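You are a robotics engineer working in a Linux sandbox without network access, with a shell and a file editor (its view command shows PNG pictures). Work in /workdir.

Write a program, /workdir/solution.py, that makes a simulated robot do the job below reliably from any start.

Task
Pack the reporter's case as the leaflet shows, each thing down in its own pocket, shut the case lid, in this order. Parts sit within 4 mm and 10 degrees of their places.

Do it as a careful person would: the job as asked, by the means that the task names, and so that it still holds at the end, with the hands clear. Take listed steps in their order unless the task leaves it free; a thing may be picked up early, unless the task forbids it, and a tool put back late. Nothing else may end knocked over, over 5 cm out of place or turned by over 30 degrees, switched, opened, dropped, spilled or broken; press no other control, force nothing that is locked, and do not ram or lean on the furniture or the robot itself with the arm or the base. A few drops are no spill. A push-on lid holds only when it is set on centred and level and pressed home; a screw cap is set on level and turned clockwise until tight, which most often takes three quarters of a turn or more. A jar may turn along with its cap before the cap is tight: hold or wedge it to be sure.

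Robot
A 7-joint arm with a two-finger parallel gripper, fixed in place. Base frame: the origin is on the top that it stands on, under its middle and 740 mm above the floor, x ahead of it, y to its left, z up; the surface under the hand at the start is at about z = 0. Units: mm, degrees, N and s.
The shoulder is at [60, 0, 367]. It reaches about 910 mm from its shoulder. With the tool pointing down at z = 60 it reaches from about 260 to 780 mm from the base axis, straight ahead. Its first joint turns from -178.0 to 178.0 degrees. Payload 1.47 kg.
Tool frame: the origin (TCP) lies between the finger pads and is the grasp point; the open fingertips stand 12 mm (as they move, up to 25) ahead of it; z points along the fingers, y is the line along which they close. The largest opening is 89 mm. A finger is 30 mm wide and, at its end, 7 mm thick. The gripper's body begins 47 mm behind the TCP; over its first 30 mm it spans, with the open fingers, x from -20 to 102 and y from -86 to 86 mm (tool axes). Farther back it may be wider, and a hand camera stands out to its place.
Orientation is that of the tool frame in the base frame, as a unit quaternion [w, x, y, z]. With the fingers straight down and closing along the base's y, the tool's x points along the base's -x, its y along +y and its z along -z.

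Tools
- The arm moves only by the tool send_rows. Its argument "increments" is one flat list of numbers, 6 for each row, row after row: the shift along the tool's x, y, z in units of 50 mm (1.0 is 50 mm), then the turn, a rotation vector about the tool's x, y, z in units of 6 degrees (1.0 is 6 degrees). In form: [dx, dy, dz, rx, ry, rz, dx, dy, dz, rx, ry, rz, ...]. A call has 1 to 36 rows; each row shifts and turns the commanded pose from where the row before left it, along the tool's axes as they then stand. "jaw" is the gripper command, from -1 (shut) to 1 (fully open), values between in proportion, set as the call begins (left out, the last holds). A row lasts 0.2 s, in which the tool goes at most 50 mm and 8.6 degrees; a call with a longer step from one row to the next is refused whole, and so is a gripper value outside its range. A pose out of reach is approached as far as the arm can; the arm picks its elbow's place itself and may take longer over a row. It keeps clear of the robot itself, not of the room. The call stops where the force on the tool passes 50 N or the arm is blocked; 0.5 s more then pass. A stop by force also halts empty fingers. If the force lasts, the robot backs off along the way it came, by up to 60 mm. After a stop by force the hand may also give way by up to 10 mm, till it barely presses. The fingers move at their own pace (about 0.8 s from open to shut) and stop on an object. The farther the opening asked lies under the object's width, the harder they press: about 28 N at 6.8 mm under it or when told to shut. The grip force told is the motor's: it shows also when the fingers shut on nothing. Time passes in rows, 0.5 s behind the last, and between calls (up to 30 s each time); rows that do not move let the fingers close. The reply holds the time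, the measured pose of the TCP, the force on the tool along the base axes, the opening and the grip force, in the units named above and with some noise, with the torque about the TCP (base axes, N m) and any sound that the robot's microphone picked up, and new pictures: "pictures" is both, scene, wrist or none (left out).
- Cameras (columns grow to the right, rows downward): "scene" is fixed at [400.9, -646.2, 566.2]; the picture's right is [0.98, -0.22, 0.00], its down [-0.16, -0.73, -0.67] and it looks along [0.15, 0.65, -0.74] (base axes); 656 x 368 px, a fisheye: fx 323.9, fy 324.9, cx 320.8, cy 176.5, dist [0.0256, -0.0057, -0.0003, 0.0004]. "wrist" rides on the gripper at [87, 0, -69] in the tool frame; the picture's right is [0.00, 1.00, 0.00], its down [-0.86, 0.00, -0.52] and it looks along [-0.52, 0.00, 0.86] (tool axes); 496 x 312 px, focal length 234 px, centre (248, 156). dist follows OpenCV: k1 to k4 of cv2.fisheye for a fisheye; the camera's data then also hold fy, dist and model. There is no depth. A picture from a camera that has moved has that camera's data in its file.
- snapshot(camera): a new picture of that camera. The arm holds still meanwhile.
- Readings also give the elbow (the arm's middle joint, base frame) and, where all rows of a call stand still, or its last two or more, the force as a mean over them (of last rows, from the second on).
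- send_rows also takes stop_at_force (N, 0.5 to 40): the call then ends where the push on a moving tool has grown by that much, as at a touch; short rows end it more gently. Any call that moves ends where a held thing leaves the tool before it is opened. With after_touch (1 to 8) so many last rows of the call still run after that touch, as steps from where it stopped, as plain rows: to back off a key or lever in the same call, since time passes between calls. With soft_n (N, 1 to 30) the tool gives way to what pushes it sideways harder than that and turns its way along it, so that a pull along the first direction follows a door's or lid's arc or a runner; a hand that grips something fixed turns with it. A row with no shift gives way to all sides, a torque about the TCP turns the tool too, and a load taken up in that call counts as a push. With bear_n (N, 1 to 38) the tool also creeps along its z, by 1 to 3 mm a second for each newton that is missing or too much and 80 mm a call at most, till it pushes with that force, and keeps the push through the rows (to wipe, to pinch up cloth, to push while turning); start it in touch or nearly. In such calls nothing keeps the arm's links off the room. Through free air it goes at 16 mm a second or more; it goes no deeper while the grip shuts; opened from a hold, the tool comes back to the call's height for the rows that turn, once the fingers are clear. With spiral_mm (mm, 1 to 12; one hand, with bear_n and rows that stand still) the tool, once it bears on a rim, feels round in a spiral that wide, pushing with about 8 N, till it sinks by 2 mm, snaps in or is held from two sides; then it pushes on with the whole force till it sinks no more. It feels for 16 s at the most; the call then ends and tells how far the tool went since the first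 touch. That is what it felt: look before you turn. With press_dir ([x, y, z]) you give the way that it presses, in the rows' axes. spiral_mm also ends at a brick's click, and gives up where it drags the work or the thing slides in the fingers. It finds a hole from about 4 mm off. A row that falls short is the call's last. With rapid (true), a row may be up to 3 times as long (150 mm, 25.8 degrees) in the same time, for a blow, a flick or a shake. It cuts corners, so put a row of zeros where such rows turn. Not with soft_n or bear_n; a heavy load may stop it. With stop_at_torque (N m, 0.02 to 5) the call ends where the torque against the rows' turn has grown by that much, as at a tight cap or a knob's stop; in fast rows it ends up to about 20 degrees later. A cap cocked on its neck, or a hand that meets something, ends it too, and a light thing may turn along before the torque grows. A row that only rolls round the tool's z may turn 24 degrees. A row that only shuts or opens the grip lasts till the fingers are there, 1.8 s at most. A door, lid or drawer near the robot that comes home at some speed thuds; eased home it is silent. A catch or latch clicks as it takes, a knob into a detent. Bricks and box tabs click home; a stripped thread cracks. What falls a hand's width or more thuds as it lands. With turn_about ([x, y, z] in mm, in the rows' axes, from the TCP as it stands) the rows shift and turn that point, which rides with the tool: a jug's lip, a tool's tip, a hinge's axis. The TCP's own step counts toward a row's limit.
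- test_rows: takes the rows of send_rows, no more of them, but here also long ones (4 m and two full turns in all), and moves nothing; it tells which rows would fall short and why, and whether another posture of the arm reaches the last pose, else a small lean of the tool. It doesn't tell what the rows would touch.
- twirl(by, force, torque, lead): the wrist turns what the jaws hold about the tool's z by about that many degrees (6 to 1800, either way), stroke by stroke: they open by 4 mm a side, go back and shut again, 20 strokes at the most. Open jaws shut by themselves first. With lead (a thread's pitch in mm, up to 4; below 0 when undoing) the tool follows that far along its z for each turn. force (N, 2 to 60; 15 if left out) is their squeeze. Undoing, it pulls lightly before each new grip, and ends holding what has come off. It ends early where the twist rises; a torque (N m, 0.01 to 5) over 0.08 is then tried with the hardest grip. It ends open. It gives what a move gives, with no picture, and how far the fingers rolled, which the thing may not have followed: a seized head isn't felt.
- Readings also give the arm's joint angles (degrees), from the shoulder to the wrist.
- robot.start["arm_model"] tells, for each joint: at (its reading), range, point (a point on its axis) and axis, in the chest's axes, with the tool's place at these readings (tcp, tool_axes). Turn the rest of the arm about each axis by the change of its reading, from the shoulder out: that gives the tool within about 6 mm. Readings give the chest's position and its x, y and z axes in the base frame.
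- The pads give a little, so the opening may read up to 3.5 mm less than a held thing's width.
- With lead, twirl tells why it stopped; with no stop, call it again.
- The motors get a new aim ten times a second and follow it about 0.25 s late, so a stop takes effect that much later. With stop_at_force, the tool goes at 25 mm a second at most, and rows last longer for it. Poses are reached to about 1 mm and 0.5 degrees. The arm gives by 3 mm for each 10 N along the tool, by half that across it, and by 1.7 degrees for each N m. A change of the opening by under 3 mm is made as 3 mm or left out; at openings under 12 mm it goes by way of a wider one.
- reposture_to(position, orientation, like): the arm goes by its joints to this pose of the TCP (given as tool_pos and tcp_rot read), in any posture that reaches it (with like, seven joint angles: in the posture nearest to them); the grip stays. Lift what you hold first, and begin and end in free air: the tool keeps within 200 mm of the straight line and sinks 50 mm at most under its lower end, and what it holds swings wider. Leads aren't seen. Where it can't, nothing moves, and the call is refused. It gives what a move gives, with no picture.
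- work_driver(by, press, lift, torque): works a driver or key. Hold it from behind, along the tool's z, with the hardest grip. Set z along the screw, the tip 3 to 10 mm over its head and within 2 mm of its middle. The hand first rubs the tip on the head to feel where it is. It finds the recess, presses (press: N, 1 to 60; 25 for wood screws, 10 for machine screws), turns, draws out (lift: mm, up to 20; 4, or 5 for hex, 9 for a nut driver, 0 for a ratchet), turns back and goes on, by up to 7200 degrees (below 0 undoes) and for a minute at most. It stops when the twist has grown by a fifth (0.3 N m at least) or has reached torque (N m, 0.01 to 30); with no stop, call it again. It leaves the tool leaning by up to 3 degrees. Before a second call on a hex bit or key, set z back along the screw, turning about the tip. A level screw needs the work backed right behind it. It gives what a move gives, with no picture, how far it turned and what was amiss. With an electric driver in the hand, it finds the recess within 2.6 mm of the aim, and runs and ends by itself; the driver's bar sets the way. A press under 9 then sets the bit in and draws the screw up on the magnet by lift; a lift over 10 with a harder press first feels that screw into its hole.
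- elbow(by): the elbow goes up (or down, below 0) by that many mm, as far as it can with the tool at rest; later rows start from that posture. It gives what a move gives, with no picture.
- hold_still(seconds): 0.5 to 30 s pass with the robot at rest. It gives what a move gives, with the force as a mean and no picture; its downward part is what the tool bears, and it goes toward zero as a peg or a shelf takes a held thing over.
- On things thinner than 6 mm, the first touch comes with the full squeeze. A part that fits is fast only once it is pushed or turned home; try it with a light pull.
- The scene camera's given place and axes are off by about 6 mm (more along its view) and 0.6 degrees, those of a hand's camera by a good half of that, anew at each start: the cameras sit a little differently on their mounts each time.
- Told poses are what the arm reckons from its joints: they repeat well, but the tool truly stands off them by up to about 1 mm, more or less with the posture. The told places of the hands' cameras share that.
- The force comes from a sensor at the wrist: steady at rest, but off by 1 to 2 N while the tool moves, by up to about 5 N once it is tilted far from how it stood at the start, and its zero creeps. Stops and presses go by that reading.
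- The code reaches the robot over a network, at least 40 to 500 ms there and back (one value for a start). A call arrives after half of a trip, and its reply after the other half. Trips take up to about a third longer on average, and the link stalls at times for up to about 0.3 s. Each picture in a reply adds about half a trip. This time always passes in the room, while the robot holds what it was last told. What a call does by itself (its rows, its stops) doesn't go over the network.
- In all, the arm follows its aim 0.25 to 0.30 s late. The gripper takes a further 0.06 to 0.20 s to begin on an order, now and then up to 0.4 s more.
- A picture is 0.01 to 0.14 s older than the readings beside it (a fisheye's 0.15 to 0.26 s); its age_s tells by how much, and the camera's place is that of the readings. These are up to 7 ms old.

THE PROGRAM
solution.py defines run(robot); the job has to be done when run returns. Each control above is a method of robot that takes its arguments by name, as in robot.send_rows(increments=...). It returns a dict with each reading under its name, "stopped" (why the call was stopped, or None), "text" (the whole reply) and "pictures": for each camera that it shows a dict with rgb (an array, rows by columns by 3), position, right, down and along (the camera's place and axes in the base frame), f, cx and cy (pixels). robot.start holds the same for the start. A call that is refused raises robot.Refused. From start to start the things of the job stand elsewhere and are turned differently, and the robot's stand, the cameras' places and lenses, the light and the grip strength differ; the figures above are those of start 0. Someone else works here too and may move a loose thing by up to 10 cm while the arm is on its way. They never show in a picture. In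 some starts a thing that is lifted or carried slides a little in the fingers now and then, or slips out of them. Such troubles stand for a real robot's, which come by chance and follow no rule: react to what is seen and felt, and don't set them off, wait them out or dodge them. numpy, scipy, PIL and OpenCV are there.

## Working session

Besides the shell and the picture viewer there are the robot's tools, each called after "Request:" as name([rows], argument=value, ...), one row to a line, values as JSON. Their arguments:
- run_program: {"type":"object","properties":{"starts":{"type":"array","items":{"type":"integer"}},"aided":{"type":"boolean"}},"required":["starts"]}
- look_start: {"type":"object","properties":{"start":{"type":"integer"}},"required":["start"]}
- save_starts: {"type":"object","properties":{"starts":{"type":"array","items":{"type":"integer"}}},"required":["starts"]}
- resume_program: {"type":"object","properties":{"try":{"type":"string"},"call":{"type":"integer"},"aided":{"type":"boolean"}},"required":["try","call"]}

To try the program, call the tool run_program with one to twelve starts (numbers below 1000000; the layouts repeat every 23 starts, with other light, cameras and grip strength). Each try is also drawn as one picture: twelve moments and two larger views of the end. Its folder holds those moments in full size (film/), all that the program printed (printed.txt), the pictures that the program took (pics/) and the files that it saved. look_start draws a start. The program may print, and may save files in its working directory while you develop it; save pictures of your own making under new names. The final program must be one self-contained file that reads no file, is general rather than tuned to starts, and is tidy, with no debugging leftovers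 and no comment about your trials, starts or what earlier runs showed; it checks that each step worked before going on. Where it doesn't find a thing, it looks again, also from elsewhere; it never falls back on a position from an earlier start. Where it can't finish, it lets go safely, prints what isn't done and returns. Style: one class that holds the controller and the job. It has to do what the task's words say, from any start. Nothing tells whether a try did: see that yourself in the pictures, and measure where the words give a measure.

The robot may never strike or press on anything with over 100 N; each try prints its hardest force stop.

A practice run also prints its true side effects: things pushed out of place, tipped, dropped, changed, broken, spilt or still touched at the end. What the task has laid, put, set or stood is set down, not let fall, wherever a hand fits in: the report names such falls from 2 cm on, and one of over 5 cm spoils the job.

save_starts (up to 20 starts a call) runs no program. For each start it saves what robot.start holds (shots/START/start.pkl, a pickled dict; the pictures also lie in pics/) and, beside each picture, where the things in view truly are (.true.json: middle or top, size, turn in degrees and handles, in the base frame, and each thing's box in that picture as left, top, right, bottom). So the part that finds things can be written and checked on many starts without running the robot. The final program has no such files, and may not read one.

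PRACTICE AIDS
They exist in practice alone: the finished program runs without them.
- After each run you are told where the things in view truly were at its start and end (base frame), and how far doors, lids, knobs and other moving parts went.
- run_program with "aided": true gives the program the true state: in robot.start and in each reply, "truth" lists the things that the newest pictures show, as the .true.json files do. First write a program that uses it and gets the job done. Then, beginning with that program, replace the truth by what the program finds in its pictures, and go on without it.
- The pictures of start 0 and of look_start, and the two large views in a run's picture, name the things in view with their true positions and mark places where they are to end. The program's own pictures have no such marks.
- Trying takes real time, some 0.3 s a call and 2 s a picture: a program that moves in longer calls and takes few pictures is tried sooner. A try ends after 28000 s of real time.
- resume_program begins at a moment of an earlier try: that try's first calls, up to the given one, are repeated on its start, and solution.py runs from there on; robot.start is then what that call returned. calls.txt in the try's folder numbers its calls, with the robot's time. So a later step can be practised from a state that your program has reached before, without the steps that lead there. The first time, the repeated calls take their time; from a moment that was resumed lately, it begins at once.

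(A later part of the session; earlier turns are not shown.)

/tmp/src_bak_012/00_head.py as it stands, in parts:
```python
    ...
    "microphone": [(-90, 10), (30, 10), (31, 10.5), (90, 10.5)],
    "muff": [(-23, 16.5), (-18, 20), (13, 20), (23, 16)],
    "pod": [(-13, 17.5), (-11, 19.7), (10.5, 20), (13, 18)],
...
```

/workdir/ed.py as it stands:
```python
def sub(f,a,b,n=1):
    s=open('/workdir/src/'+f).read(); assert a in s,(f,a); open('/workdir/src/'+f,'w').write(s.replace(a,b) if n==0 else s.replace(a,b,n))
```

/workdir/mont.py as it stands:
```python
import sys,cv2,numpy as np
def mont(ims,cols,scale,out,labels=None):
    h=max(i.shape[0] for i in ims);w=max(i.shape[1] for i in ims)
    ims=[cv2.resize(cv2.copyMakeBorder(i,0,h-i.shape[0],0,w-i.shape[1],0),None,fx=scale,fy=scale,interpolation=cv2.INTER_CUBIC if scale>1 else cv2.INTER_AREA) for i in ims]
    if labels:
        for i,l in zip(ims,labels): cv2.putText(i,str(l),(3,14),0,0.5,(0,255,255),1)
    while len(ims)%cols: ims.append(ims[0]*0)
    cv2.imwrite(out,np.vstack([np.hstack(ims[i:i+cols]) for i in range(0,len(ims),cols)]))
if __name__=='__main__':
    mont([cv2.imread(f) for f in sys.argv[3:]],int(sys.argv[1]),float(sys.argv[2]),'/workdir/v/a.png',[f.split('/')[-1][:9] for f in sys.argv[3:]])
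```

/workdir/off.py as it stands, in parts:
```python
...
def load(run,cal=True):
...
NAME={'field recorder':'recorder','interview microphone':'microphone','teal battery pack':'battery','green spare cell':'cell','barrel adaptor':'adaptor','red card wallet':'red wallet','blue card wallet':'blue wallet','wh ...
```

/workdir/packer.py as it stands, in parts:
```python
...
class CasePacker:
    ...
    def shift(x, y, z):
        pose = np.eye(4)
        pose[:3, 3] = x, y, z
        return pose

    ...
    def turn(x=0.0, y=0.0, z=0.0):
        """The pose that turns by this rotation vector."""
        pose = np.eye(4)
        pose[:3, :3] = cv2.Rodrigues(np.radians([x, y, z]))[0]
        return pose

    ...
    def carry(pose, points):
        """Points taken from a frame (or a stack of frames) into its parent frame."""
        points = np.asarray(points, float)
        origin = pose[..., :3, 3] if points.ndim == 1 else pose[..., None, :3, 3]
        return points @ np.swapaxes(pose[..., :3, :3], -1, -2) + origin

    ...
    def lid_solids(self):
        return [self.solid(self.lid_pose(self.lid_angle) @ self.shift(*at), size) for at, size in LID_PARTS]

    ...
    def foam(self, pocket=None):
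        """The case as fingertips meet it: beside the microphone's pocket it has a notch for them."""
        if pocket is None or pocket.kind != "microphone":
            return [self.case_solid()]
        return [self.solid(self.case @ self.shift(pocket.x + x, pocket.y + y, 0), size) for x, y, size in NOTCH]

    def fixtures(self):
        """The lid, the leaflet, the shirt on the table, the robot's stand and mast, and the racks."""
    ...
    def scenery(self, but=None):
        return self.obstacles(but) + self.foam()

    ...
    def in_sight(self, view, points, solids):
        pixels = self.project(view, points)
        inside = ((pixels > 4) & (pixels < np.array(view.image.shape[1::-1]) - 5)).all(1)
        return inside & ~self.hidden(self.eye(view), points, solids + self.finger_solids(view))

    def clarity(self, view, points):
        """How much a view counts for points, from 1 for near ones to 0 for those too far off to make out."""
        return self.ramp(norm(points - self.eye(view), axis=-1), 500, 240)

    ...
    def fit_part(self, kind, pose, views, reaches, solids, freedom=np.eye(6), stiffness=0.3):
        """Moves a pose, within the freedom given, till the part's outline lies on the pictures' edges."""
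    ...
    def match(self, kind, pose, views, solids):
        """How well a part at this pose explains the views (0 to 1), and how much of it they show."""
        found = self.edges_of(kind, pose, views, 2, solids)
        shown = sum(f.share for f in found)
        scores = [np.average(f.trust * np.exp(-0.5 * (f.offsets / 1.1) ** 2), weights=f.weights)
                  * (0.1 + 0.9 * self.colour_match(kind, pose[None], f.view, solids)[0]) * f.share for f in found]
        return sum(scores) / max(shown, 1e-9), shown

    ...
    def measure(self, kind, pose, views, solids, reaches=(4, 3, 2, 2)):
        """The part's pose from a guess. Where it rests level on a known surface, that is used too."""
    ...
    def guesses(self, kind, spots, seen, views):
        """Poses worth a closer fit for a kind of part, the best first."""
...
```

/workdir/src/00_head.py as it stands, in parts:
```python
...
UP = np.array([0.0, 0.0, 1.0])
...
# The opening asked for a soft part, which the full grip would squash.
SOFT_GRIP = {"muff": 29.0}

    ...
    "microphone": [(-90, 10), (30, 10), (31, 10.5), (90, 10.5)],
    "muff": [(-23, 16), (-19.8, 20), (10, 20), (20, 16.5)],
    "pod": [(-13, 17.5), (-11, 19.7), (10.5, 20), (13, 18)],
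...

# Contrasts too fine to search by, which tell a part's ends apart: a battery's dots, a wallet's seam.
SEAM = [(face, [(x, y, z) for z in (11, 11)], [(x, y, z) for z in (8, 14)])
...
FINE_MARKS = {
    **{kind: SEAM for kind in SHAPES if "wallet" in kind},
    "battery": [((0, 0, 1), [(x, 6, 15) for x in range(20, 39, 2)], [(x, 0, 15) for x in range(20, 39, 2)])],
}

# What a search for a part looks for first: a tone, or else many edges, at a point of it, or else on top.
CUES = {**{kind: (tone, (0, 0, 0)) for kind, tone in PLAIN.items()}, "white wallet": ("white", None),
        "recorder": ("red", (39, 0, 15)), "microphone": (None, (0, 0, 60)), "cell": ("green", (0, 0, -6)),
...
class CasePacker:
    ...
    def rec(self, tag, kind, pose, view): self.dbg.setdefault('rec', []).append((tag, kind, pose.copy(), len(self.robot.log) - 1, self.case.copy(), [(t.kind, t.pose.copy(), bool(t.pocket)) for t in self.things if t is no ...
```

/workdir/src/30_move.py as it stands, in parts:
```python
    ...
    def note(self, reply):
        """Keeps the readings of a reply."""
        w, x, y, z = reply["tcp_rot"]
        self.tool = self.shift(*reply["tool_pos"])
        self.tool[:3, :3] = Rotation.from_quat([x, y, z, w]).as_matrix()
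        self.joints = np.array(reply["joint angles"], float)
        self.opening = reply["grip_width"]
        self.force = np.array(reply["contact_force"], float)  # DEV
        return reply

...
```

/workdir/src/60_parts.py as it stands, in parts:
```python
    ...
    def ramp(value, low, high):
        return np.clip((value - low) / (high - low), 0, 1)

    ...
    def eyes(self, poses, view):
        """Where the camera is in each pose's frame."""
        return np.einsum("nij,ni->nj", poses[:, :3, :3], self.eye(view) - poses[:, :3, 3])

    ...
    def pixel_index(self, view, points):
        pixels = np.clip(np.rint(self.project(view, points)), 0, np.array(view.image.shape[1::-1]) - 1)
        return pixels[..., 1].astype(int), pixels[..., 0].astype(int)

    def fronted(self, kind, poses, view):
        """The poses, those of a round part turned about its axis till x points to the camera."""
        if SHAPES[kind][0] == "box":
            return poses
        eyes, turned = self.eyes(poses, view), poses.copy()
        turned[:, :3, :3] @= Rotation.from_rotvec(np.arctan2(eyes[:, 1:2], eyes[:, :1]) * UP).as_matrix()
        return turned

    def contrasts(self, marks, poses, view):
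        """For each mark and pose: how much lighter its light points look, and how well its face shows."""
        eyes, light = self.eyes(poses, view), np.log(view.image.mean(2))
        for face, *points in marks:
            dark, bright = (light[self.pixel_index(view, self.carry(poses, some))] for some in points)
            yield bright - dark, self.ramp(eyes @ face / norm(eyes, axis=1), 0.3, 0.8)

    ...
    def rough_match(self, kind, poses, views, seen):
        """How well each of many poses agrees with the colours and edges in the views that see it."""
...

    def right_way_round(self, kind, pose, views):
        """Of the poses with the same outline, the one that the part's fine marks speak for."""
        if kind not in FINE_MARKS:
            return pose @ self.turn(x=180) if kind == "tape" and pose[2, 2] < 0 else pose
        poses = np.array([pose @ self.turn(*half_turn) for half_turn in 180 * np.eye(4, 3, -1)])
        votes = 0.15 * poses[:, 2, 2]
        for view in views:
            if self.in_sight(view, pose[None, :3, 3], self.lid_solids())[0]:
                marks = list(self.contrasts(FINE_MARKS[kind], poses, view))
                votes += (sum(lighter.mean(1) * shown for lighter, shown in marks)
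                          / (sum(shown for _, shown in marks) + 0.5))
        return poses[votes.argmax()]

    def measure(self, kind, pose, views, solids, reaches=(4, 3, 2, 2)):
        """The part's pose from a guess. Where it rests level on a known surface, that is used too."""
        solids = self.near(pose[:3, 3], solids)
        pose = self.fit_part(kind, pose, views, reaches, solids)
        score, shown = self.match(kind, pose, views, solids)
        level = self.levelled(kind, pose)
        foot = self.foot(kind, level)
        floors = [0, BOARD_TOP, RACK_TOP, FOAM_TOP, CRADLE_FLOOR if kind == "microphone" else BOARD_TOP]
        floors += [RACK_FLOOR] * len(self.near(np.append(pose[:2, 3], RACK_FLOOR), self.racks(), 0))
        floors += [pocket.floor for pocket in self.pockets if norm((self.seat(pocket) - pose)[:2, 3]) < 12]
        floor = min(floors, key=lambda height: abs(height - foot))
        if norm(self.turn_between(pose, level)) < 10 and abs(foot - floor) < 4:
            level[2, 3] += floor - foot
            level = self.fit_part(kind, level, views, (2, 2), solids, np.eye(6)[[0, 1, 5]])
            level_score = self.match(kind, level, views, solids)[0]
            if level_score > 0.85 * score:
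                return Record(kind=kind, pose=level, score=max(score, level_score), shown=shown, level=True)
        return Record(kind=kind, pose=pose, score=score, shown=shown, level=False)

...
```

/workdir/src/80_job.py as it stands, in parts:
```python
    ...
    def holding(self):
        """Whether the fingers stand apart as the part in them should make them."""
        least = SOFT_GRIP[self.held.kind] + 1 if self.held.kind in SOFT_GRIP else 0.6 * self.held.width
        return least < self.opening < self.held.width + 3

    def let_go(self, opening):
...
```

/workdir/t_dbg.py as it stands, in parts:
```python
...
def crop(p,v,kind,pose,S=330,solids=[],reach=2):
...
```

View /workdir/runs/012_start2/det.png

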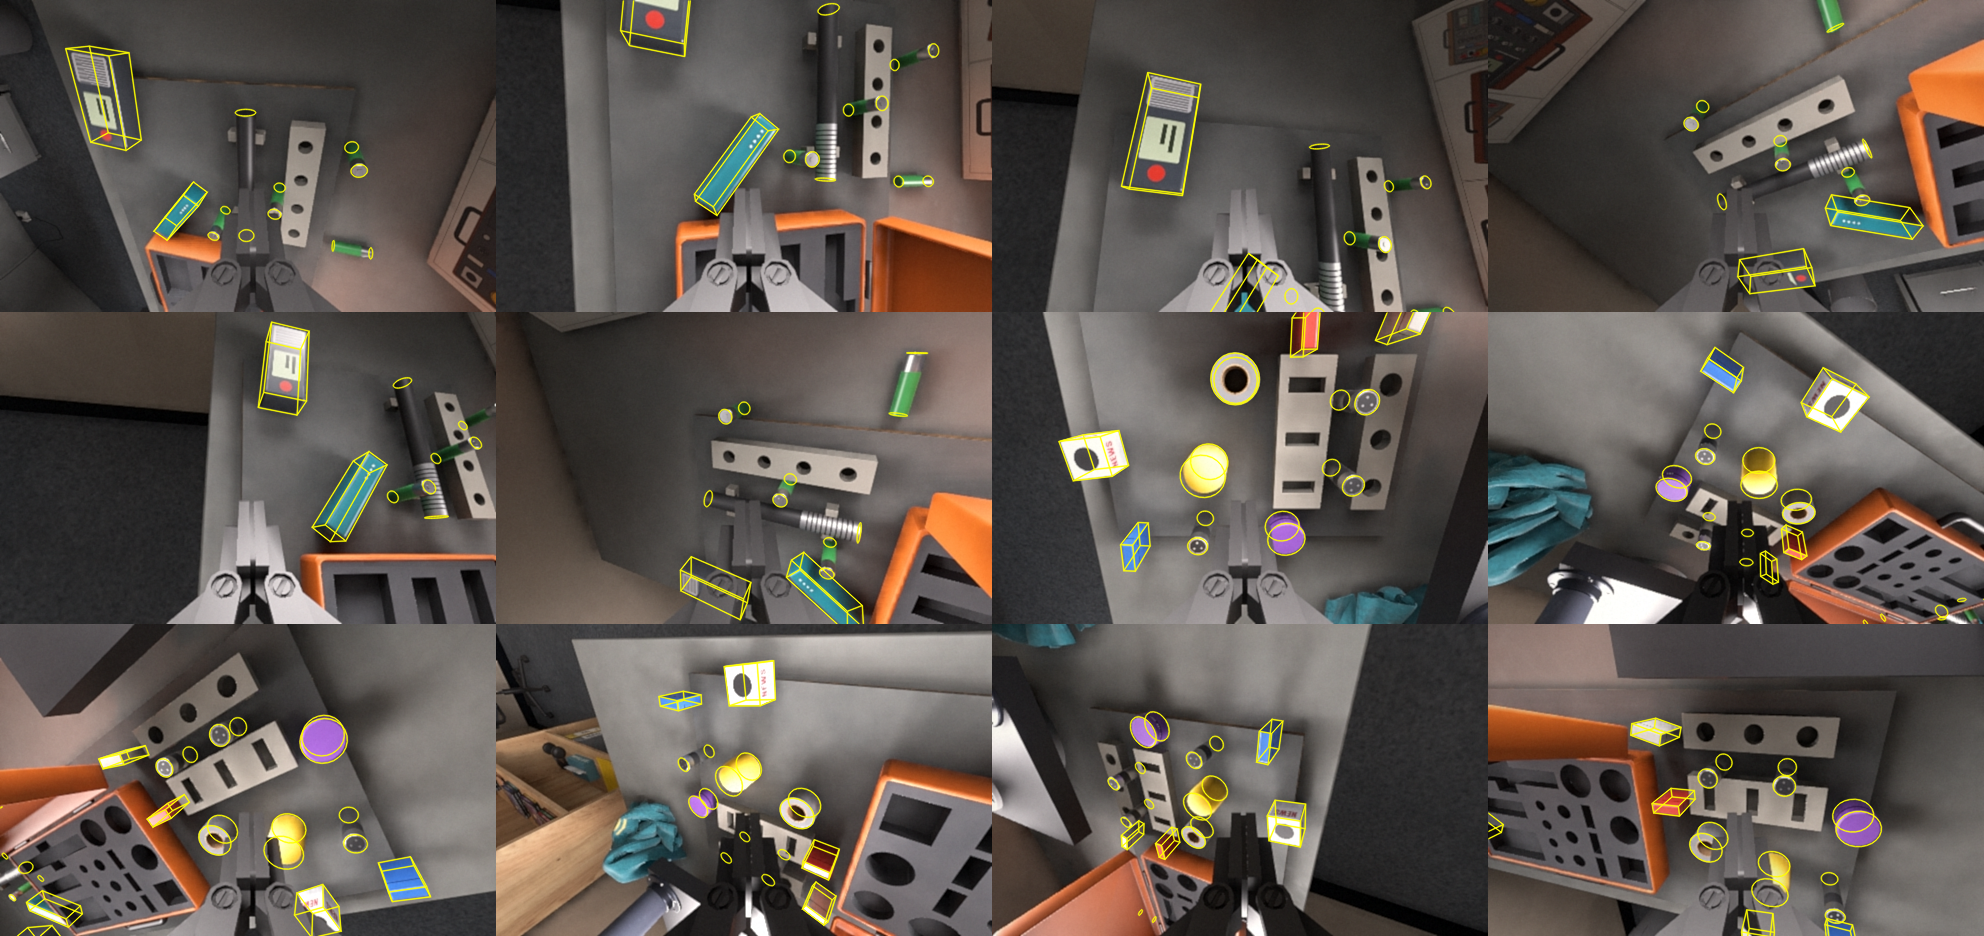

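```bash
cd /workdir && python3 - <<'EOF'
from ed import sub
sub('00_head.py','"muff": [(-23, 16.5), (-18, 20), (13, 20), (23, 16)]','"muff": [(-23, 16), (-19.8, 20), (10, 20), (20, 16.5)]')
EOF
cat > t_y.py <<'EOF'
from off import *
import sys
from t_dbg import crop
ims=[]
for r,n in (('runs/012_start2',16),):
    kind='cell'
    p,V,T=load(r);views=V[4:n];p.dbg={}
    area=(-215,190,-450,480)
    spots = p.spots(area)
    seen = np.array([p.in_sight(view, spots + 30 * UP, p.fixtures() + p.foam())* p.clarity(view, spots + 30 * UP) for view in views])
    free=seen.sum(0)>1
    for g in islice(p.guesses(kind,spots[free],seen[:,free],views),23):
        f=p.measure(kind,g,views,p.scenery())
        print(g[:3,3].round(),g[:3,2].round(1),f.pose[:3,3].round(),round(f.score,2),round(f.shown,2))
        if abs(f.pose[2,2])<.3 and f.score>.5 and not ims:
            for q in (f.pose,f.pose@p.shift(0,0,-13.8)@p.turn(x=180)):
                h=p.measure(kind,q,views,p.scenery());print('   ',h.score,p.carry(inv(p.board),h.pose[:3,3]))
                ims+=([crop(p,v,kind,h.pose,S=300) for v in views if p.in_sight(v,q[None,:3,3],[])[0] and p.clarity(v,q[:3,3])>.1]+[np.zeros((300,300,3),np.uint8)]*5)[:5]
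mont(ims,5,1,'v/a.png')
EOF
OMP_NUM_THREADS=1 python3 t_y.py
```

```text
[555. 365.  34.] [0. 0. 1.] [555. 363.  35.] 0.71 2.7
[670. 214.  24.] [0. 0. 1.] [670. 214.  25.] 0.63 3.9
[610. 289.  34.] [0. 0. 1.] [609. 288.  35.] 0.77 3.85
[520. 198.   7.] [0. 1. 0.] [519. 198.   7.] 0.65 2.07
    0.6408693476625664 [-186.24350038 -184.85903039    7.        ]
    0.5810859804317292 [-200.09725741 -184.42243977    7.        ]
[520. 186.   7.] [ 0.1 -1.   0. ] [519. 184.   7.] 0.58 1.84
[522. 184.  17.] [ 0.1 -1.   0. ] [521. 183.  17.] 0.53 1.87
[665. 212.  34.] [0. 0. 1.] [668. 213.  32.] 0.42 4.1
[522. 198.  17.] [0.1 1.  0. ] [521. 197.  17.] 0.56 2.19
[520. 207.  24.] [0. 0. 1.] [518. 207.  23.] 0.24 2.55
[520. 202.  34.] [0. 0. 1.] [521. 204.  35.] 0.31 2.57
[522. 198.  17.] [-0. -1.  0.] [521. 198.  17.] 0.28 2.1
[517. 192.  24.] [0. 0. 1.] [515. 194.  25.] 0.31 2.14
[555. 362.  17.] [-0. -1.  0.] [555. 363.  21.] 0.33 2.56
[522. 211.  17.] [0.1 1.  0. ] [522. 211.  17.] 0.27 2.38
[555. 372.  17.] [0. 1. 0.] [555. 371.  17.] 0.29 2.65
[515. 182.  24.] [0. 0. 1.] [513. 183.  20.] 0.2 1.47
[518. 191.   7.] [-0.1 -1.   0. ] [519. 189.   7.] 0.45 1.85
[518. 188.  34.] [0. 0. 1.] [517. 188.  35.] 0.26 1.91
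[520. 203.   7.] [0.1 1.  0. ] [519. 198.   7.] 0.64 2.07
[523. 197.  17.] [0.5 0.9 0. ] [523. 197.  17.] 0.29 2.27
[555. 360.  34.] [0. 0. 1.] [555. 363.  35.] 0.71 2.7
[521. 199.   7.] [0.5 0.9 0. ] [519. 199.   7.] 0.4 2.15
[518. 185.   7.] [-0.3  1.   0. ] [517. 185.   7.] 0.2 1.99
```

View /workdir/v/a.png

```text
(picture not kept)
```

```bash
cd /workdir && python3 - <<'EOF'
from ed import sub
s=open('src/60_parts.py').read()
a=s.index('    def right_way_round(');b=s.index('    def measure(')
s=s[:a]+'''    def right_way_round(self, kind, pose, views):
        """Of the poses with the same outline, the one that the part's fine marks speak for."""
        if kind == "cell" and abs(pose[2, 2]) < 0.7:
            return self.shiny_end_first(pose, views)
        if kind not in FINE_MARKS:
            return pose @ self.turn(x=180) if kind == "tape" and pose[2, 2] < 0 else pose
        poses = np.array([pose @ self.turn(*half_turn) for half_turn in 180 * np.eye(4, 3, -1)])
        votes = 0.15 * poses[:, 2, 2]
        for view in views:
            if self.in_sight(view, pose[None, :3, 3], self.lid_solids())[0]:
                marks = list(self.contrasts(FINE_MARKS[kind], poses, view))
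                votes += (sum(lighter.mean(1) * shown for lighter, shown in marks)
                          / (sum(shown for _, shown in marks) + 0.5))
        return poses[votes.argmax()]

    def shiny_end_first(self, pose, views):
        """A lying cell's pose with its bare metal, which has hardly any outline, at the end that gleams."""
        poses = np.array([pose, pose @ self.shift(0, 0, 2 * SLEEVE_MIDDLE) @ self.turn(x=180)])
        votes = np.array([0.03, 0.0])
        for view in views:
            fronts = self.fronted("cell", poses, view)
            metal, eye = self.carry(fronts, BARE_METAL), self.eyes(fronts, view)[0]
            if self.in_sight(view, metal.mean(1), self.fixtures()).all():
                light = np.log(view.image.mean(2))[self.pixel_index(view, metal)].reshape(2, 3, -1)
                votes += np.median(light, axis=1).std(1) * self.ramp(eye[0] / norm(eye), 0.6, 0.9)
        self.dbg['votes'] = votes  # DEV
        return poses[votes.argmax()]

'''+s[b:]
open('src/60_parts.py','w').write(s)
sub('00_head.py','''
# What a search for a part looks for first''','''SLEEVE_MIDDLE = -6.9
BARE_METAL = [(np.sqrt(49 - y * y), y, z) for z in (15, 18, 21) for y in range(-5, 6)]

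# What a search for a part looks for first''')
sub('00_head.py',"a battery's dots, a wallet's seam.","a battery's dots, a wallet's seam,\n# the metal beyond a cell's sleeve.")
EOF
cat > t_y.py <<'EOF'
from off import *
for r in sorted(glob.glob('runs/00[5-7]*')+glob.glob('runs/01[12]*')):
    if not os.path.exists(r+'/log.pkl'): continue
    try: p,V,T=load(r)
    except Exception as e: print(r,e);continue
    n=16 if '012' in r else 14;views=V[4:n]
    T={tuple(t['centre']):t for v in V[:n] for t in v.truth or [] if NAME.get(t['name'])=='cell' and t['centre'][2]<20}
    for c in T:
        G=[p.shift(*c)@p.turn(z=a)@p.turn(y=90) for a in range(0,360,6)]
        sc=p.rough_match('cell',np.array(G),views,np.array([[p.in_sight(v,np.array([c]),p.fixtures())[0]*p.clarity(v,np.array(c))]*len(G) for v in views]))
        f=p.measure('cell',G[sc.argmax()],views,p.scenery())
        p.shiny_end_first(f.pose,views);a=p.dbg['votes']-(.03,0)
        one=[]
        for v in views:
            p.shiny_end_first(f.pose,[v]);w=p.dbg['votes']-(.03,0)
            if w.any(): one.append(w.round(2).tolist())
        print(r,c,round(f.score,2),round(norm(f.pose[:3,3]-c),1),a.round(2),one)
EOF
OMP_NUM_THREADS=1 python3 t_y.py
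```

```text
runs/005_start6 2
runs/007_start18 (192.0, -571.0, 7.0) 0.74 1.0 [0.93 0.23] [[0.27, 0.11], [0.34, 0.04], [0.32, 0.09]]
runs/007_start2 (519.0, 185.0, 7.0) 0.75 0.5 [0.31 0.06] [[0.31, 0.06]]
runs/007_start3 (195.0, -612.0, 7.0) 0.78 1.3 [0.69 0.36] [[0.11, 0.16], [0.29, 0.05], [0.29, 0.15]]
runs/007_start4 (484.0, -203.0, 7.0) 0.78 0.6 [0.27 0.02] [[0.14, 0.01], [0.13, 0.0]]
runs/007_start9 (465.0, -120.0, 7.0) 0.75 0.3 [0.75 0.29] [[0.35, 0.09], [0.3, 0.07], [0.11, 0.13]]
runs/011_start3 (195.0, -612.0, 7.0) 0.75 0.9 [1.22 0.38] [[0.24, 0.27], [0.44, 0.02], [0.21, 0.02], [0.33, 0.07]]
runs/012_start2 (519.0, 185.0, 7.0) 0.58 0.5 [0.37 0.1 ] [[0.06, 0.02], [0.3, 0.08]]
```

```bash
cd /workdir && for s in 3 12 1; do echo == $s; grep -A30 'inspect tape' runs/011_start$s/say.txt | tail -24 | cut -c1-150; done; for s in 3 12 1 0; do echo == $s; grep -A9 'take muff' runs/011_start$s/say.txt | head -12 | cut -c1-170; done
```

```text
== 3
[527] inspect tape [0.13, -0.73, 0.0] True 0.9
  #533 STOP send_rows in row 24: touch [0.5, 0.4, -0.2]
  #533 heard: click
  #535 STOP send_rows in row 18: touch [0.0, 0.0, -0.7]
[535] lid 12 gap -5.06
  #536 STOP send_rows in row 6: touch [0.1, 0.4, -0.3]
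  #538 STOP send_rows in row 18: touch [0.4, -0.3, -0.7]
[538] lid 22 gap -4.76
  #541 STOP send_rows in row 18: touch [0.5, 0.0, -0.8]
[541] lid 32 gap -5.16
  #544 STOP send_rows in row 18: touch [0.9, -0.1, -0.8]
[544] lid 40 gap -5.06
Not done: the lid is not shut; not packed: nothing.
== 12
[423]  tap 0 off [0.82, 0.78, 0.47] [0.0, 0.1, -1.8] 50.0
[426]  seen [0.25, 0.17, 0.0] -0.12 score 0.88 1.0
[426] take recorder cost 7.27 to pocket lean 0.0 0.0
[430]  seen [-0.3, -0.14, 0.0] 0.04 score 0.89 1.0
[433]  grip 50.0 [0.3, 0.7, 0.3]
[436]  in hand None [-0.0, 0.09, 0.0] [0.0, 0.0, 0.0] [0.83, 0.72, 0.35, -0.02]
[436]  case [0.09, 0.49] -0.12 1.0 14
  #438 STOP send_rows in row 16: touch [-0.2, 0.2, -2.1]
[438]  tap 0 off [-0.16, 0.28, -0.3] [-0.2, 0.2, -2.1] 50.0
[441]  seen [0.35, -0.01, 0.0] 0.11 score 0.79 0.95
[450] inspect battery [-0.76, -1.23, -1.64] False 0.83
[450] inspect microphone [0.87, -0.05, 0.0] True 0.76
[450] inspect recorder [0.33, -0.25, 0.0] True 0.7
[450] inspect cell [-0.59, 0.02, 0.0] True 0.43
[450] inspect cell [-0.37, 0.19, 0.0] True 0.62
[450] inspect cell [0.13, 0.26, 0.0] True 0.67
[450] inspect cell [-0.78, 0.81, 0.0] True 0.58
[450] inspect adaptor [0.02, -0.62, 0.0] True 0.71
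--
[450] inspect tape [0.58, -1.09, 0.0] True 0.88
  #456 STOP send_rows in row 23: touch [0.1, -0.3, 3.6]
  #458 STOP send_rows in row 13: touch [0.1, 0.1, 1.3]
[458] lid 12 gap 2.44
The case is packed and shut.
== 1
  #431 STOP send_rows in row 4: touch [0.2, -1.2, -2.2]
[431]  tap 2 off [-0.39, -0.81, 15.29] [0.2, -1.2, -2.2] 49.9
[432]  in hand None [0.01, -0.2, -0.58] [0.0, -1.62, 0.0] [0.35, 0.47, 0.32, -0.01]
[432]  in hand 48.0 [-3.29, 0.38, 1.33] [0.0, -1.25, -0.0] [0.47, 0.49, 0.71, 0.0]
  #435 STOP send_rows in row 4: touch [-0.1, -0.9, -2.4]
[435]  tap 3 off [0.82, -1.45, 13.04] [-0.1, -0.9, -2.4] 49.9
[436]  in hand None [-0.0, 0.03, 0.11] [-0.0, 1.36, -0.0] [0.63, 0.71, 0.41, 0.13]
[436]  in hand 48.0 [-0.09, 0.04, -1.0] [0.0, 0.0, 0.0] [0.61, 0.6, 0.09, 0.53]
  #439 STOP send_rows in row 7: touch [-0.2, -0.9, -2.6]
[439]  tap 4 off [0.19, 1.38, 1.84] [-0.2, -0.9, -2.6] 49.9
--
[451] inspect tape [0.44, 0.62, 0.0] True 0.9
  #458 STOP send_rows in row 24: touch [0.6, -0.7, 0.1]
  #458 heard: click
  #460 STOP send_rows in row 18: touch [0.5, -0.9, -0.1]
[460] lid 12 gap -4.76
  #461 STOP send_rows in row 6: touch [-0.3, -0.5, 1.3]
  #463 STOP send_rows in row 18: touch [0.3, -1.1, -0.1]
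[463] lid 22 gap -4.76
  #466 STOP send_rows in row 18: touch [0.2, -0.9, 0.0]
[466] lid 32 gap -4.96
  #469 STOP send_rows in row 18: touch [-0.1, -0.6, -0.1]
[469] lid 40 gap -4.86
Not done: the lid is not shut; not packed: nothing.
== 3
[470] take muff cost 17.4 to pocket lean 0.0 0.0
[473]  seen [0.13, -0.45, 0.0] 0.01 score 0.84 1.0
[476]  grip 30.8 [-0.4, 0.2, 1.7]
[479]  in hand None [0.0, 2.17, 2.46] [0.0, -7.82, 0.0] [0.18, 0.25, 0.26, 0.11]
[479]  case [-0.07, 0.11] -0.05 1.0 45
[481]  in hand None [-0.0, -0.02, -0.0] [0.0, 0.0, 0.0] [0.37, 0.23, 0.24, 0.23]
[481]  case [0.16, 0.16] -0.05 1.0 51
  #483 STOP send_rows in row 19: touch [0.6, -0.1, -1.0]
[483]  tap 0 off [-0.95, 0.39, -1.79] [0.6, -0.1, -1.0] 30.4
[486]  seen [-0.35, -1.01, 0.0] 0.0 score 0.95 0.55
== 12
[272] take muff cost 14.11 to pocket lean 0.0 0.0
[275]  seen [0.41, 1.21, 0.0] 0.01 score 0.82 1.0
[278]  grip 31.2 [-0.1, 1.9, 2.3]
[281]  in hand None [0.01, 4.2, 3.08] [-0.0, 1.81, 0.0] [0.24, 0.34, 0.37, 0.38]
[281]  case [-0.22, -0.04] -0.07 0.96 74
[283]  in hand None [-0.0, 0.15, 0.0] [0.0, 0.0, 0.0] [0.48, 0.44, 0.2, 0.2]
[283]  case [-0.32, -0.09] -0.07 0.95 35
  #285 STOP send_rows in row 19: touch [-0.3, -0.1, 0.7]
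[285]  tap 0 off [0.16, -0.14, -3.54] [-0.3, -0.1, 0.7] 31.2
[288]  seen [0.59, 1.26, 0.0] 0.0 score 0.9 0.51
== 1
[305] take muff cost 18.13 to pocket lean 7.5 7.5
[308]  seen [0.94, -0.76, 0.0] 0.01 score 0.83 1.0
[311]  grip 29.6 [0.2, -1.1, 0.8]
[313] REFIND muff
[322]  case [0.1, 0.14] 0.24 0.92 205
[322] search 4 missing ['recorder']
[342]  case [0.03, -0.01] -0.04 0.92 246
[342] search 10 missing []
[342]  found []
[342] take muff cost 18.13 to pocket lean 7.5 7.5
[345]  seen [1.1, 1.03, 0.0] 0.01 score 0.85 1.0
[348]  grip 31.6 [0.2, -1.3, 1.8]
== 0
[321] take muff cost 17.41 to pocket lean 0.0 0.0
[324]  seen [-0.25, -0.65, 0.0] 0.0 score 0.91 1.0
[327]  grip 31.2 [-0.3, 0.1, 1.8]
[330]  in hand None [0.01, 0.64, 2.68] [0.0, -11.12, -0.0] [0.34, 0.38, 0.4, 0.38]
[330]  case [-0.8, 0.18] -0.27 0.93 71
[332]  in hand None [-0.0, -0.63, -0.0] [0.0, 0.0, 0.0] [0.48, 0.43, 0.39, 0.27]
[332]  case [0.06, -0.1] -0.21 0.98 50
  #334 STOP send_rows in row 17: touch [0.2, 0.0, 0.0]
[334]  tap 0 off [1.93, -1.23, 10.05] [0.2, 0.0, 0.0] 30.3
[335]  in hand None [0.18, -0.89, -0.99] [0.0, -0.38, -0.0] [0.58, 0.73, 0.4, 0.29]
```

```bash
cd /workdir && cat t_rec.py; cat > t_y.py <<'EOF'
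from off import *
ims=[]
for r,idx in (('runs/011_start0',(330,332,335)),('runs/011_start3',(479,)),('runs/011_start12',(281,)),('runs/011_start1',(351,))):
    p,V,T=load(r)
    for v in V:
        if v.i in idx:
            ims.append(cv2.resize(v.rgb[92:312,138:358,::-1],None,fx=2.2,fy=2.2,interpolation=cv2.INTER_CUBIC))
    print(r,[(i,p.log[i][2]['grip_width'],p.log[i][2]['grip_force']) for i in range(idx[0]-4,idx[-1]+5)])
mont(ims,3,1,'v/a.png')
EOF
OMP_NUM_THREADS=1 python3 t_y.py; grep -n -A8 'take muff' runs/008_start3/printed.txt | head -20
```

```text
from off import *
import sys
r=glob.glob('runs/'+sys.argv[1]+'*')[0]
p,V,T=load(r);R={x[3]:x for x in pickle.load(open(r+'/rec.pkl','rb'))};V={v.i:v for v in V}
ims=[];lab=[]
for a in sys.argv[2:]:
    for i in ([i for i in V if int(a.split('-')[0])<=i<=int(a.split('-')[-1])] if a[0].isdigit() else [i for i,x in R.items() if all(w in x[0]+x[1] for w in a.split(':'))]):
        so=[]
        if i in R: so=[p.body(R[i][1],R[i][2])]
        ims.append(wire(p,V[i],so,1.2));lab.append('%d %s'%(i,R[i][0] if i in R else ''))
mont(ims,3,1,'v/a.png',lab)
runs/011_start0 [(326, 50.1, 0.0), (327, 31.2, 4.9), (328, 30.9, 4.3), (329, 30.9, 4.0), (330, 30.9, 4.3), (331, 30.9, 4.4), (332, 30.9, 4.7), (333, 30.9, 3.9), (334, 30.3, 6.0), (335, 30.3, 5.0), (336, 32.1, 9.5), (337, 30.3, 5.4), (338, 30.3, 4.8), (339, 30.0, 4.8)]
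runs/011_start3 [(475, 50.0, 0.0), (476, 30.8, 6.2), (477, 30.8, 5.5), (478, 30.8, 5.2), (479, 30.8, 5.5), (480, 30.8, 5.5), (481, 30.8, 5.8), (482, 30.8, 6.0), (483, 30.4, 5.4)]
runs/011_start12 [(277, 50.0, 0.1), (278, 31.2, 5.2), (279, 31.2, 5.9), (280, 31.2, 5.7), (281, 31.2, 5.2), (282, 31.2, 5.6), (283, 31.2, 5.9), (284, 31.2, 5.7), (285, 31.2, 5.5)]
runs/011_start1 [(347, 49.9, 0.1), (348, 31.6, 5.8), (349, 30.7, 4.3), (350, 30.7, 4.4), (351, 30.7, 4.6), (352, 30.7, 4.6), (353, 30.7, 3.8), (354, 30.7, 4.5), (355, 30.7, 3.7)]
94:[471] take muff cost 17.39 d [-0.74, 0.49, 0.0] 0.01 score 0.86 1.0
95-[477]  grip 23.9 [-1.6, -0.7, 4.2]
96-[479] forget muff
97-[488] search 4 missing []
98:[491] take muff cost 17.38 d [-0.61, -0.54, 0.0] 0.0 score 0.84 1.0
99-[497]  grip 23.9 [-0.1, 0.0, 1.4]
100-[499] forget muff
101-[508] search 4 missing []
102:[511] take muff cost 17.38 d [-0.5, -0.68, 0.0] 0.01 score 0.84 1.0
103-[515]  grip 24.5 [-0.2, 0.0, 1.8]
104-[517] forget muff
105-[526] search 4 missing []
106:[529] take muff cost 17.37 d [-0.95, -0.58, 0.0] 0.0 score 0.85 1.0
107-[535]  grip 23.6 [-0.2, -0.2, 1.7]
108-[537] forget muff
109-[546] search 4 missing []
110:[549] take muff cost 17.37 d [-0.87, -0.62, 0.0] 0.0 score 0.85 1.0
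111-[555]  grip 23.6 [-0.6, -0.3, 2.4]
112-[557] forget muff
113-[566] search 4 missing []
```

View /workdir/v/a.png

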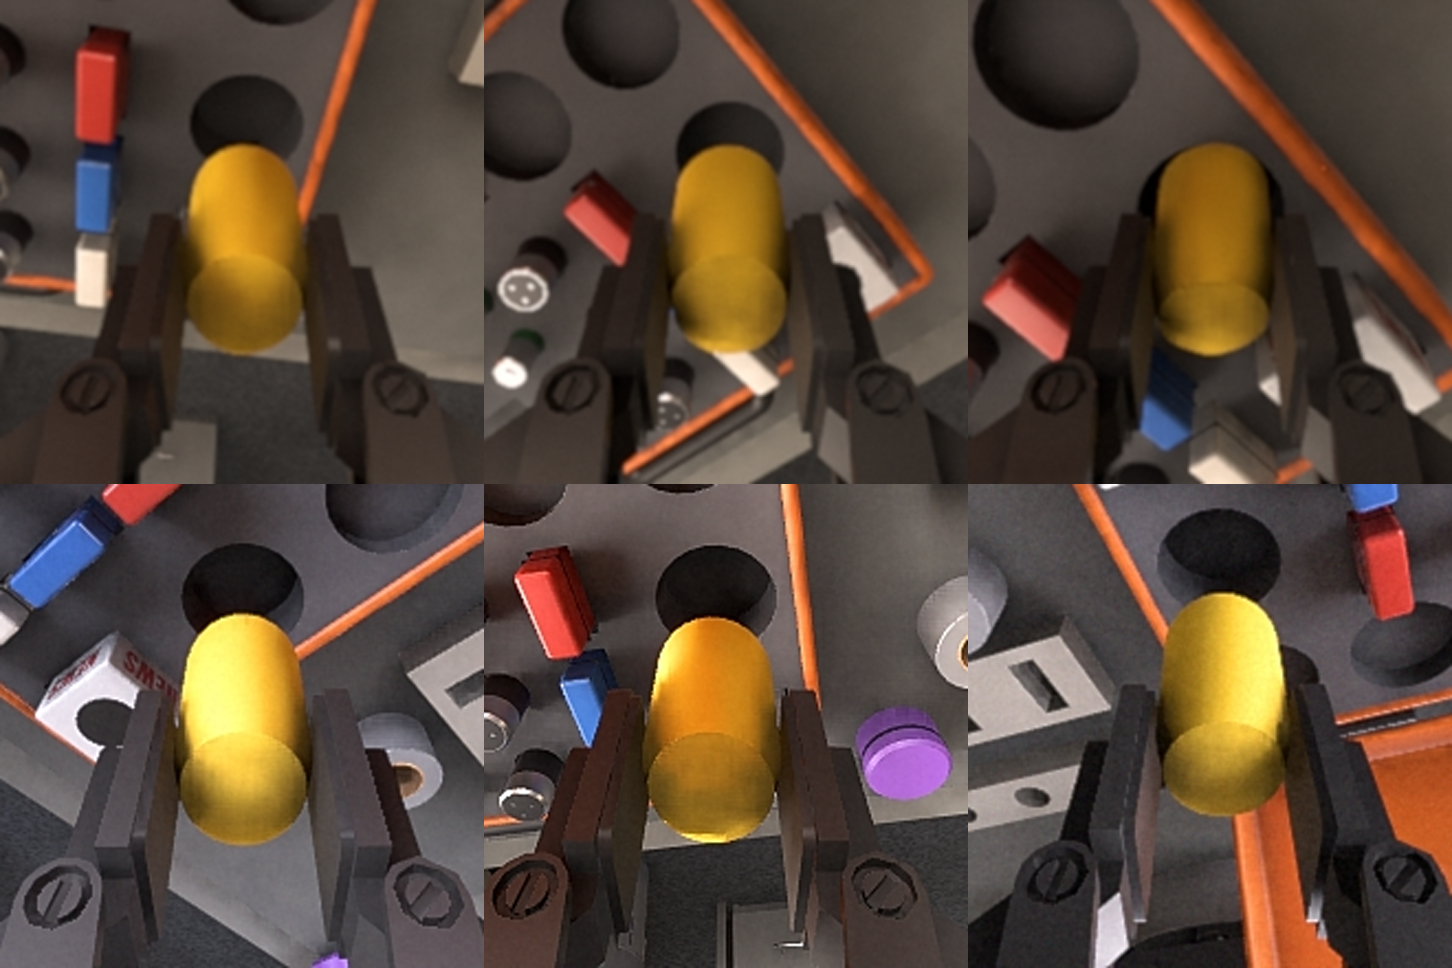

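```bash
cd /workdir && python3 - <<'EOF'
from ed import sub
sub('30_move.py','''        self.opening = reply["grip_width"]
''','''        self.opening, self.squeeze = reply["grip_width"], reply["grip_force"]
''')
sub('80_job.py','''        """Whether the fingers stand apart as the part in them should make them."""
        least = SOFT_GRIP[self.held.kind] + 1 if self.held.kind in SOFT_GRIP else 0.6 * self.held.width
        return least < self.opening < self.held.width + 3
''','''        """Whether the fingers press and stand apart as the part in them should make them."""
        return self.squeeze > 2 and 0.6 * self.held.width < self.opening < self.held.width + 3
''')
sub('00_head.py','SOFT_GRIP = {"muff": 29.0}','SOFT_GRIP = {"muff": 28.0}')
EOF
cat > t_y.py <<'EOF'
from off import *
from t_dbg import crop
ims=[]
for r,i0,i1 in (('runs/011_start0',324,330),('runs/011_start3',473,479),('runs/011_start12',275,281),('runs/011_start1',345,351)):
    p,V,T=load(r);R={x[3]:x for x in pickle.load(open(r+'/rec.pkl','rb'))};V={v.i:v for v in V}
    pose=p.fit_part('muff',R[i0][2],[V[i0]],(5,3,2),[],np.eye(6)[:2]) if R[i0][2][2,3]>32.5 else p.fit_part('muff',p.shift(*R[i0][2][:2,3],33),[V[i0]],(5,3,2),[],np.eye(6)[:2])
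    p.note(p.log[i0+3][2]);g=inv(p.tool)@pose;g[1,3]=0
    p.note(p.log[i1][2]);v=V[i1]
    res=[]
    for sx in (1,1.04,1.08,1.12):
      for sz in (1,1.04,1.08):
        for sy in (.72,.76,.8,.84,.88):
            q=p.tool@np.diag([sx,sy,1,1])@g@np.diag([1,1,sz,1])
            f=p.fit_part('muff',q,[v],(5,3,2),[],np.c_[p.tool[:3,:2].T,np.zeros((2,3))])
            res.append((round(p.match('muff',f,[v],[])[0],2),sx,sz,sy,(p.tool[:3,:3].T@(f-q)[:3,3]).round(1).tolist(),f))
    res.sort(key=lambda x:-x[0]);print(r,p.opening/40,[x[:5] for x in res[:3]]);ims.append(crop(p,v,'muff',res[0][5],400))
mont(ims,4,1,'v/a.png')
EOF
OMP_NUM_THREADS=1 python3 t_y.py | sed 's/np.float64//g'; grep -n 'take cell' runs/011_start3/say.txt; cat t_plan.py
```

```text
runs/011_start0 0.7725 [((0.84), 1, 1, 0.76, [0.5, -0.2, -0.0]), ((0.83), 1, 1, 0.8, [0.2, -0.3, -0.0]), ((0.75), 1.04, 1, 0.76, [0.0, -0.1, -0.0])]
runs/011_start3 0.77 [((0.92), 1, 1, 0.76, [0.5, -0.3, -0.0]), ((0.77), 1.04, 1, 0.76, [0.0, -0.3, -0.0]), ((0.71), 1, 1.04, 0.76, [0.0, -0.3, -0.0])]
runs/011_start12 0.78 [((0.8), 1, 1, 0.8, [0.3, -0.2, -0.0]), ((0.78), 1, 1, 0.76, [0.8, -0.0, -0.0]), ((0.73), 1.04, 1, 0.8, [-0.3, -0.2, 0.0])]
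runs/011_start1 0.7675 [((0.87), 1, 1, 0.76, [0.4, 0.0, 0.0]), ((0.8), 1, 1, 0.8, [0.3, -0.2, -0.0]), ((0.71), 1.04, 1, 0.76, [-0.2, 0.0, -0.0])]
36:[85] take cell cost 10.29 to pocket lean 0.0 0.0
44:[99] take cell cost 9.75 to pocket lean 0.0 0.0
52:[113] take cell cost 32.63 to pocket lean 22.5 22.5
60:[129] take cell cost 4.8 to [10.0, -295.0, 17.0] lean 0.0 0.0
71:[151] take cell cost 4.8 to [10.0, -295.0, 17.0] lean 0.0 0.0
78:[165] take cell cost 4.8 to [10.0, -295.0, 17.0] lean 0.0 0.0
85:[179] take cell cost 4.8 to [10.0, -295.0, 17.0] lean 0.0 0.0
92:[193] take cell cost 4.8 to [10.0, -295.0, 17.0] lean 0.0 0.0
99:[207] take cell cost 4.8 to [10.0, -295.0, 17.0] lean 0.0 0.0
106:[221] take cell cost 4.8 to [10.0, -295.0, 17.0] lean 0.0 0.0
113:[235] take cell cost 4.8 to [10.0, -295.0, 17.0] lean 0.0 0.0
153:[308] take cell cost 4.8 to [10.0, -295.0, 17.0] lean 0.0 0.0
160:[323] take cell cost 4.8 to [10.0, -295.0, 17.0] lean 0.0 0.0
167:[337] take cell cost 4.8 to [10.0, -295.0, 17.0] lean 0.0 0.0
174:[351] take cell cost 4.8 to [10.0, -295.0, 17.0] lean 0.0 0.0
181:[365] take cell cost 4.8 to [10.0, -295.0, 17.0] lean 0.0 0.0
190:[383] take cell cost 49.64 to [10.0, -295.0, 34.5] lean 30.0 60.0
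197:[398] take cell cost 10.04 to pocket lean 0.0 0.0
from off import *
import sys
from multiprocessing import Pool
def desc(p,pl):
    if not pl: return 'NONE'
    a,b=pl.source@pl.hold,pl.target@pl.hold;j=p.postures(np.array([a,b])).joints
    return '%.0f(t%.0f/%.0f%s%s)'%(pl.cost,p.angle(-a[:3,2],UP),p.angle(-b[:3,2],UP),' narrow' if pl.opening-pl.width<6 else '',' j2 %.0f j4 %.0f'%(j[0,1],j[0,3]) if j[0,3]>150 else '')
def one(r):
    p,V,T=load(r);t0=time.time();s=r.split('_')[-1]+' '
    p.things=[Record(kind=k,pose=po,level=l,pocket=None) for k,po,l in pickle.load(open(r+'/things.pkl','rb')) if k!='recorder']
    t=[t for t in T if 'recorder' in t['name']][0];p.things.append(Record(kind='recorder',pose=p.shift(*t['centre'])@p.turn(z=t['yaw']),pocket=None))
    for pk in p.pockets:
        c=[t for t in p.things if t.kind==pk.kind and not t.pocket]
        if not c: continue
        t=c[0];t1=time.time();pl=p.plan_to_pocket(t,pk);s+=pk.kind[:4]+':'
        if not pl:
            pl=p.plan_to_board(t);s+='STAGE '+desc(p,pl)+'>'
            if pl: t.pose=pl.target;pl=p.plan_to_pocket(t,pk)
        s+=desc(p,pl)+(' [%.0fs] '%(time.time()-t1) if time.time()-t1>5 else ' ')
        t.pose=p.seat(pk);t.pocket=pk;pk.thing=t
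    return s+'%.0fs'%(time.time()-t0)
if __name__=='__main__':
    R=[r for r in SURVEYS if len(sys.argv)<2 or r.split('start')[1] in sys.argv[1:]]
    with Pool(2) as P:
        for s in P.imap(one,R): print(s,flush=True)
```

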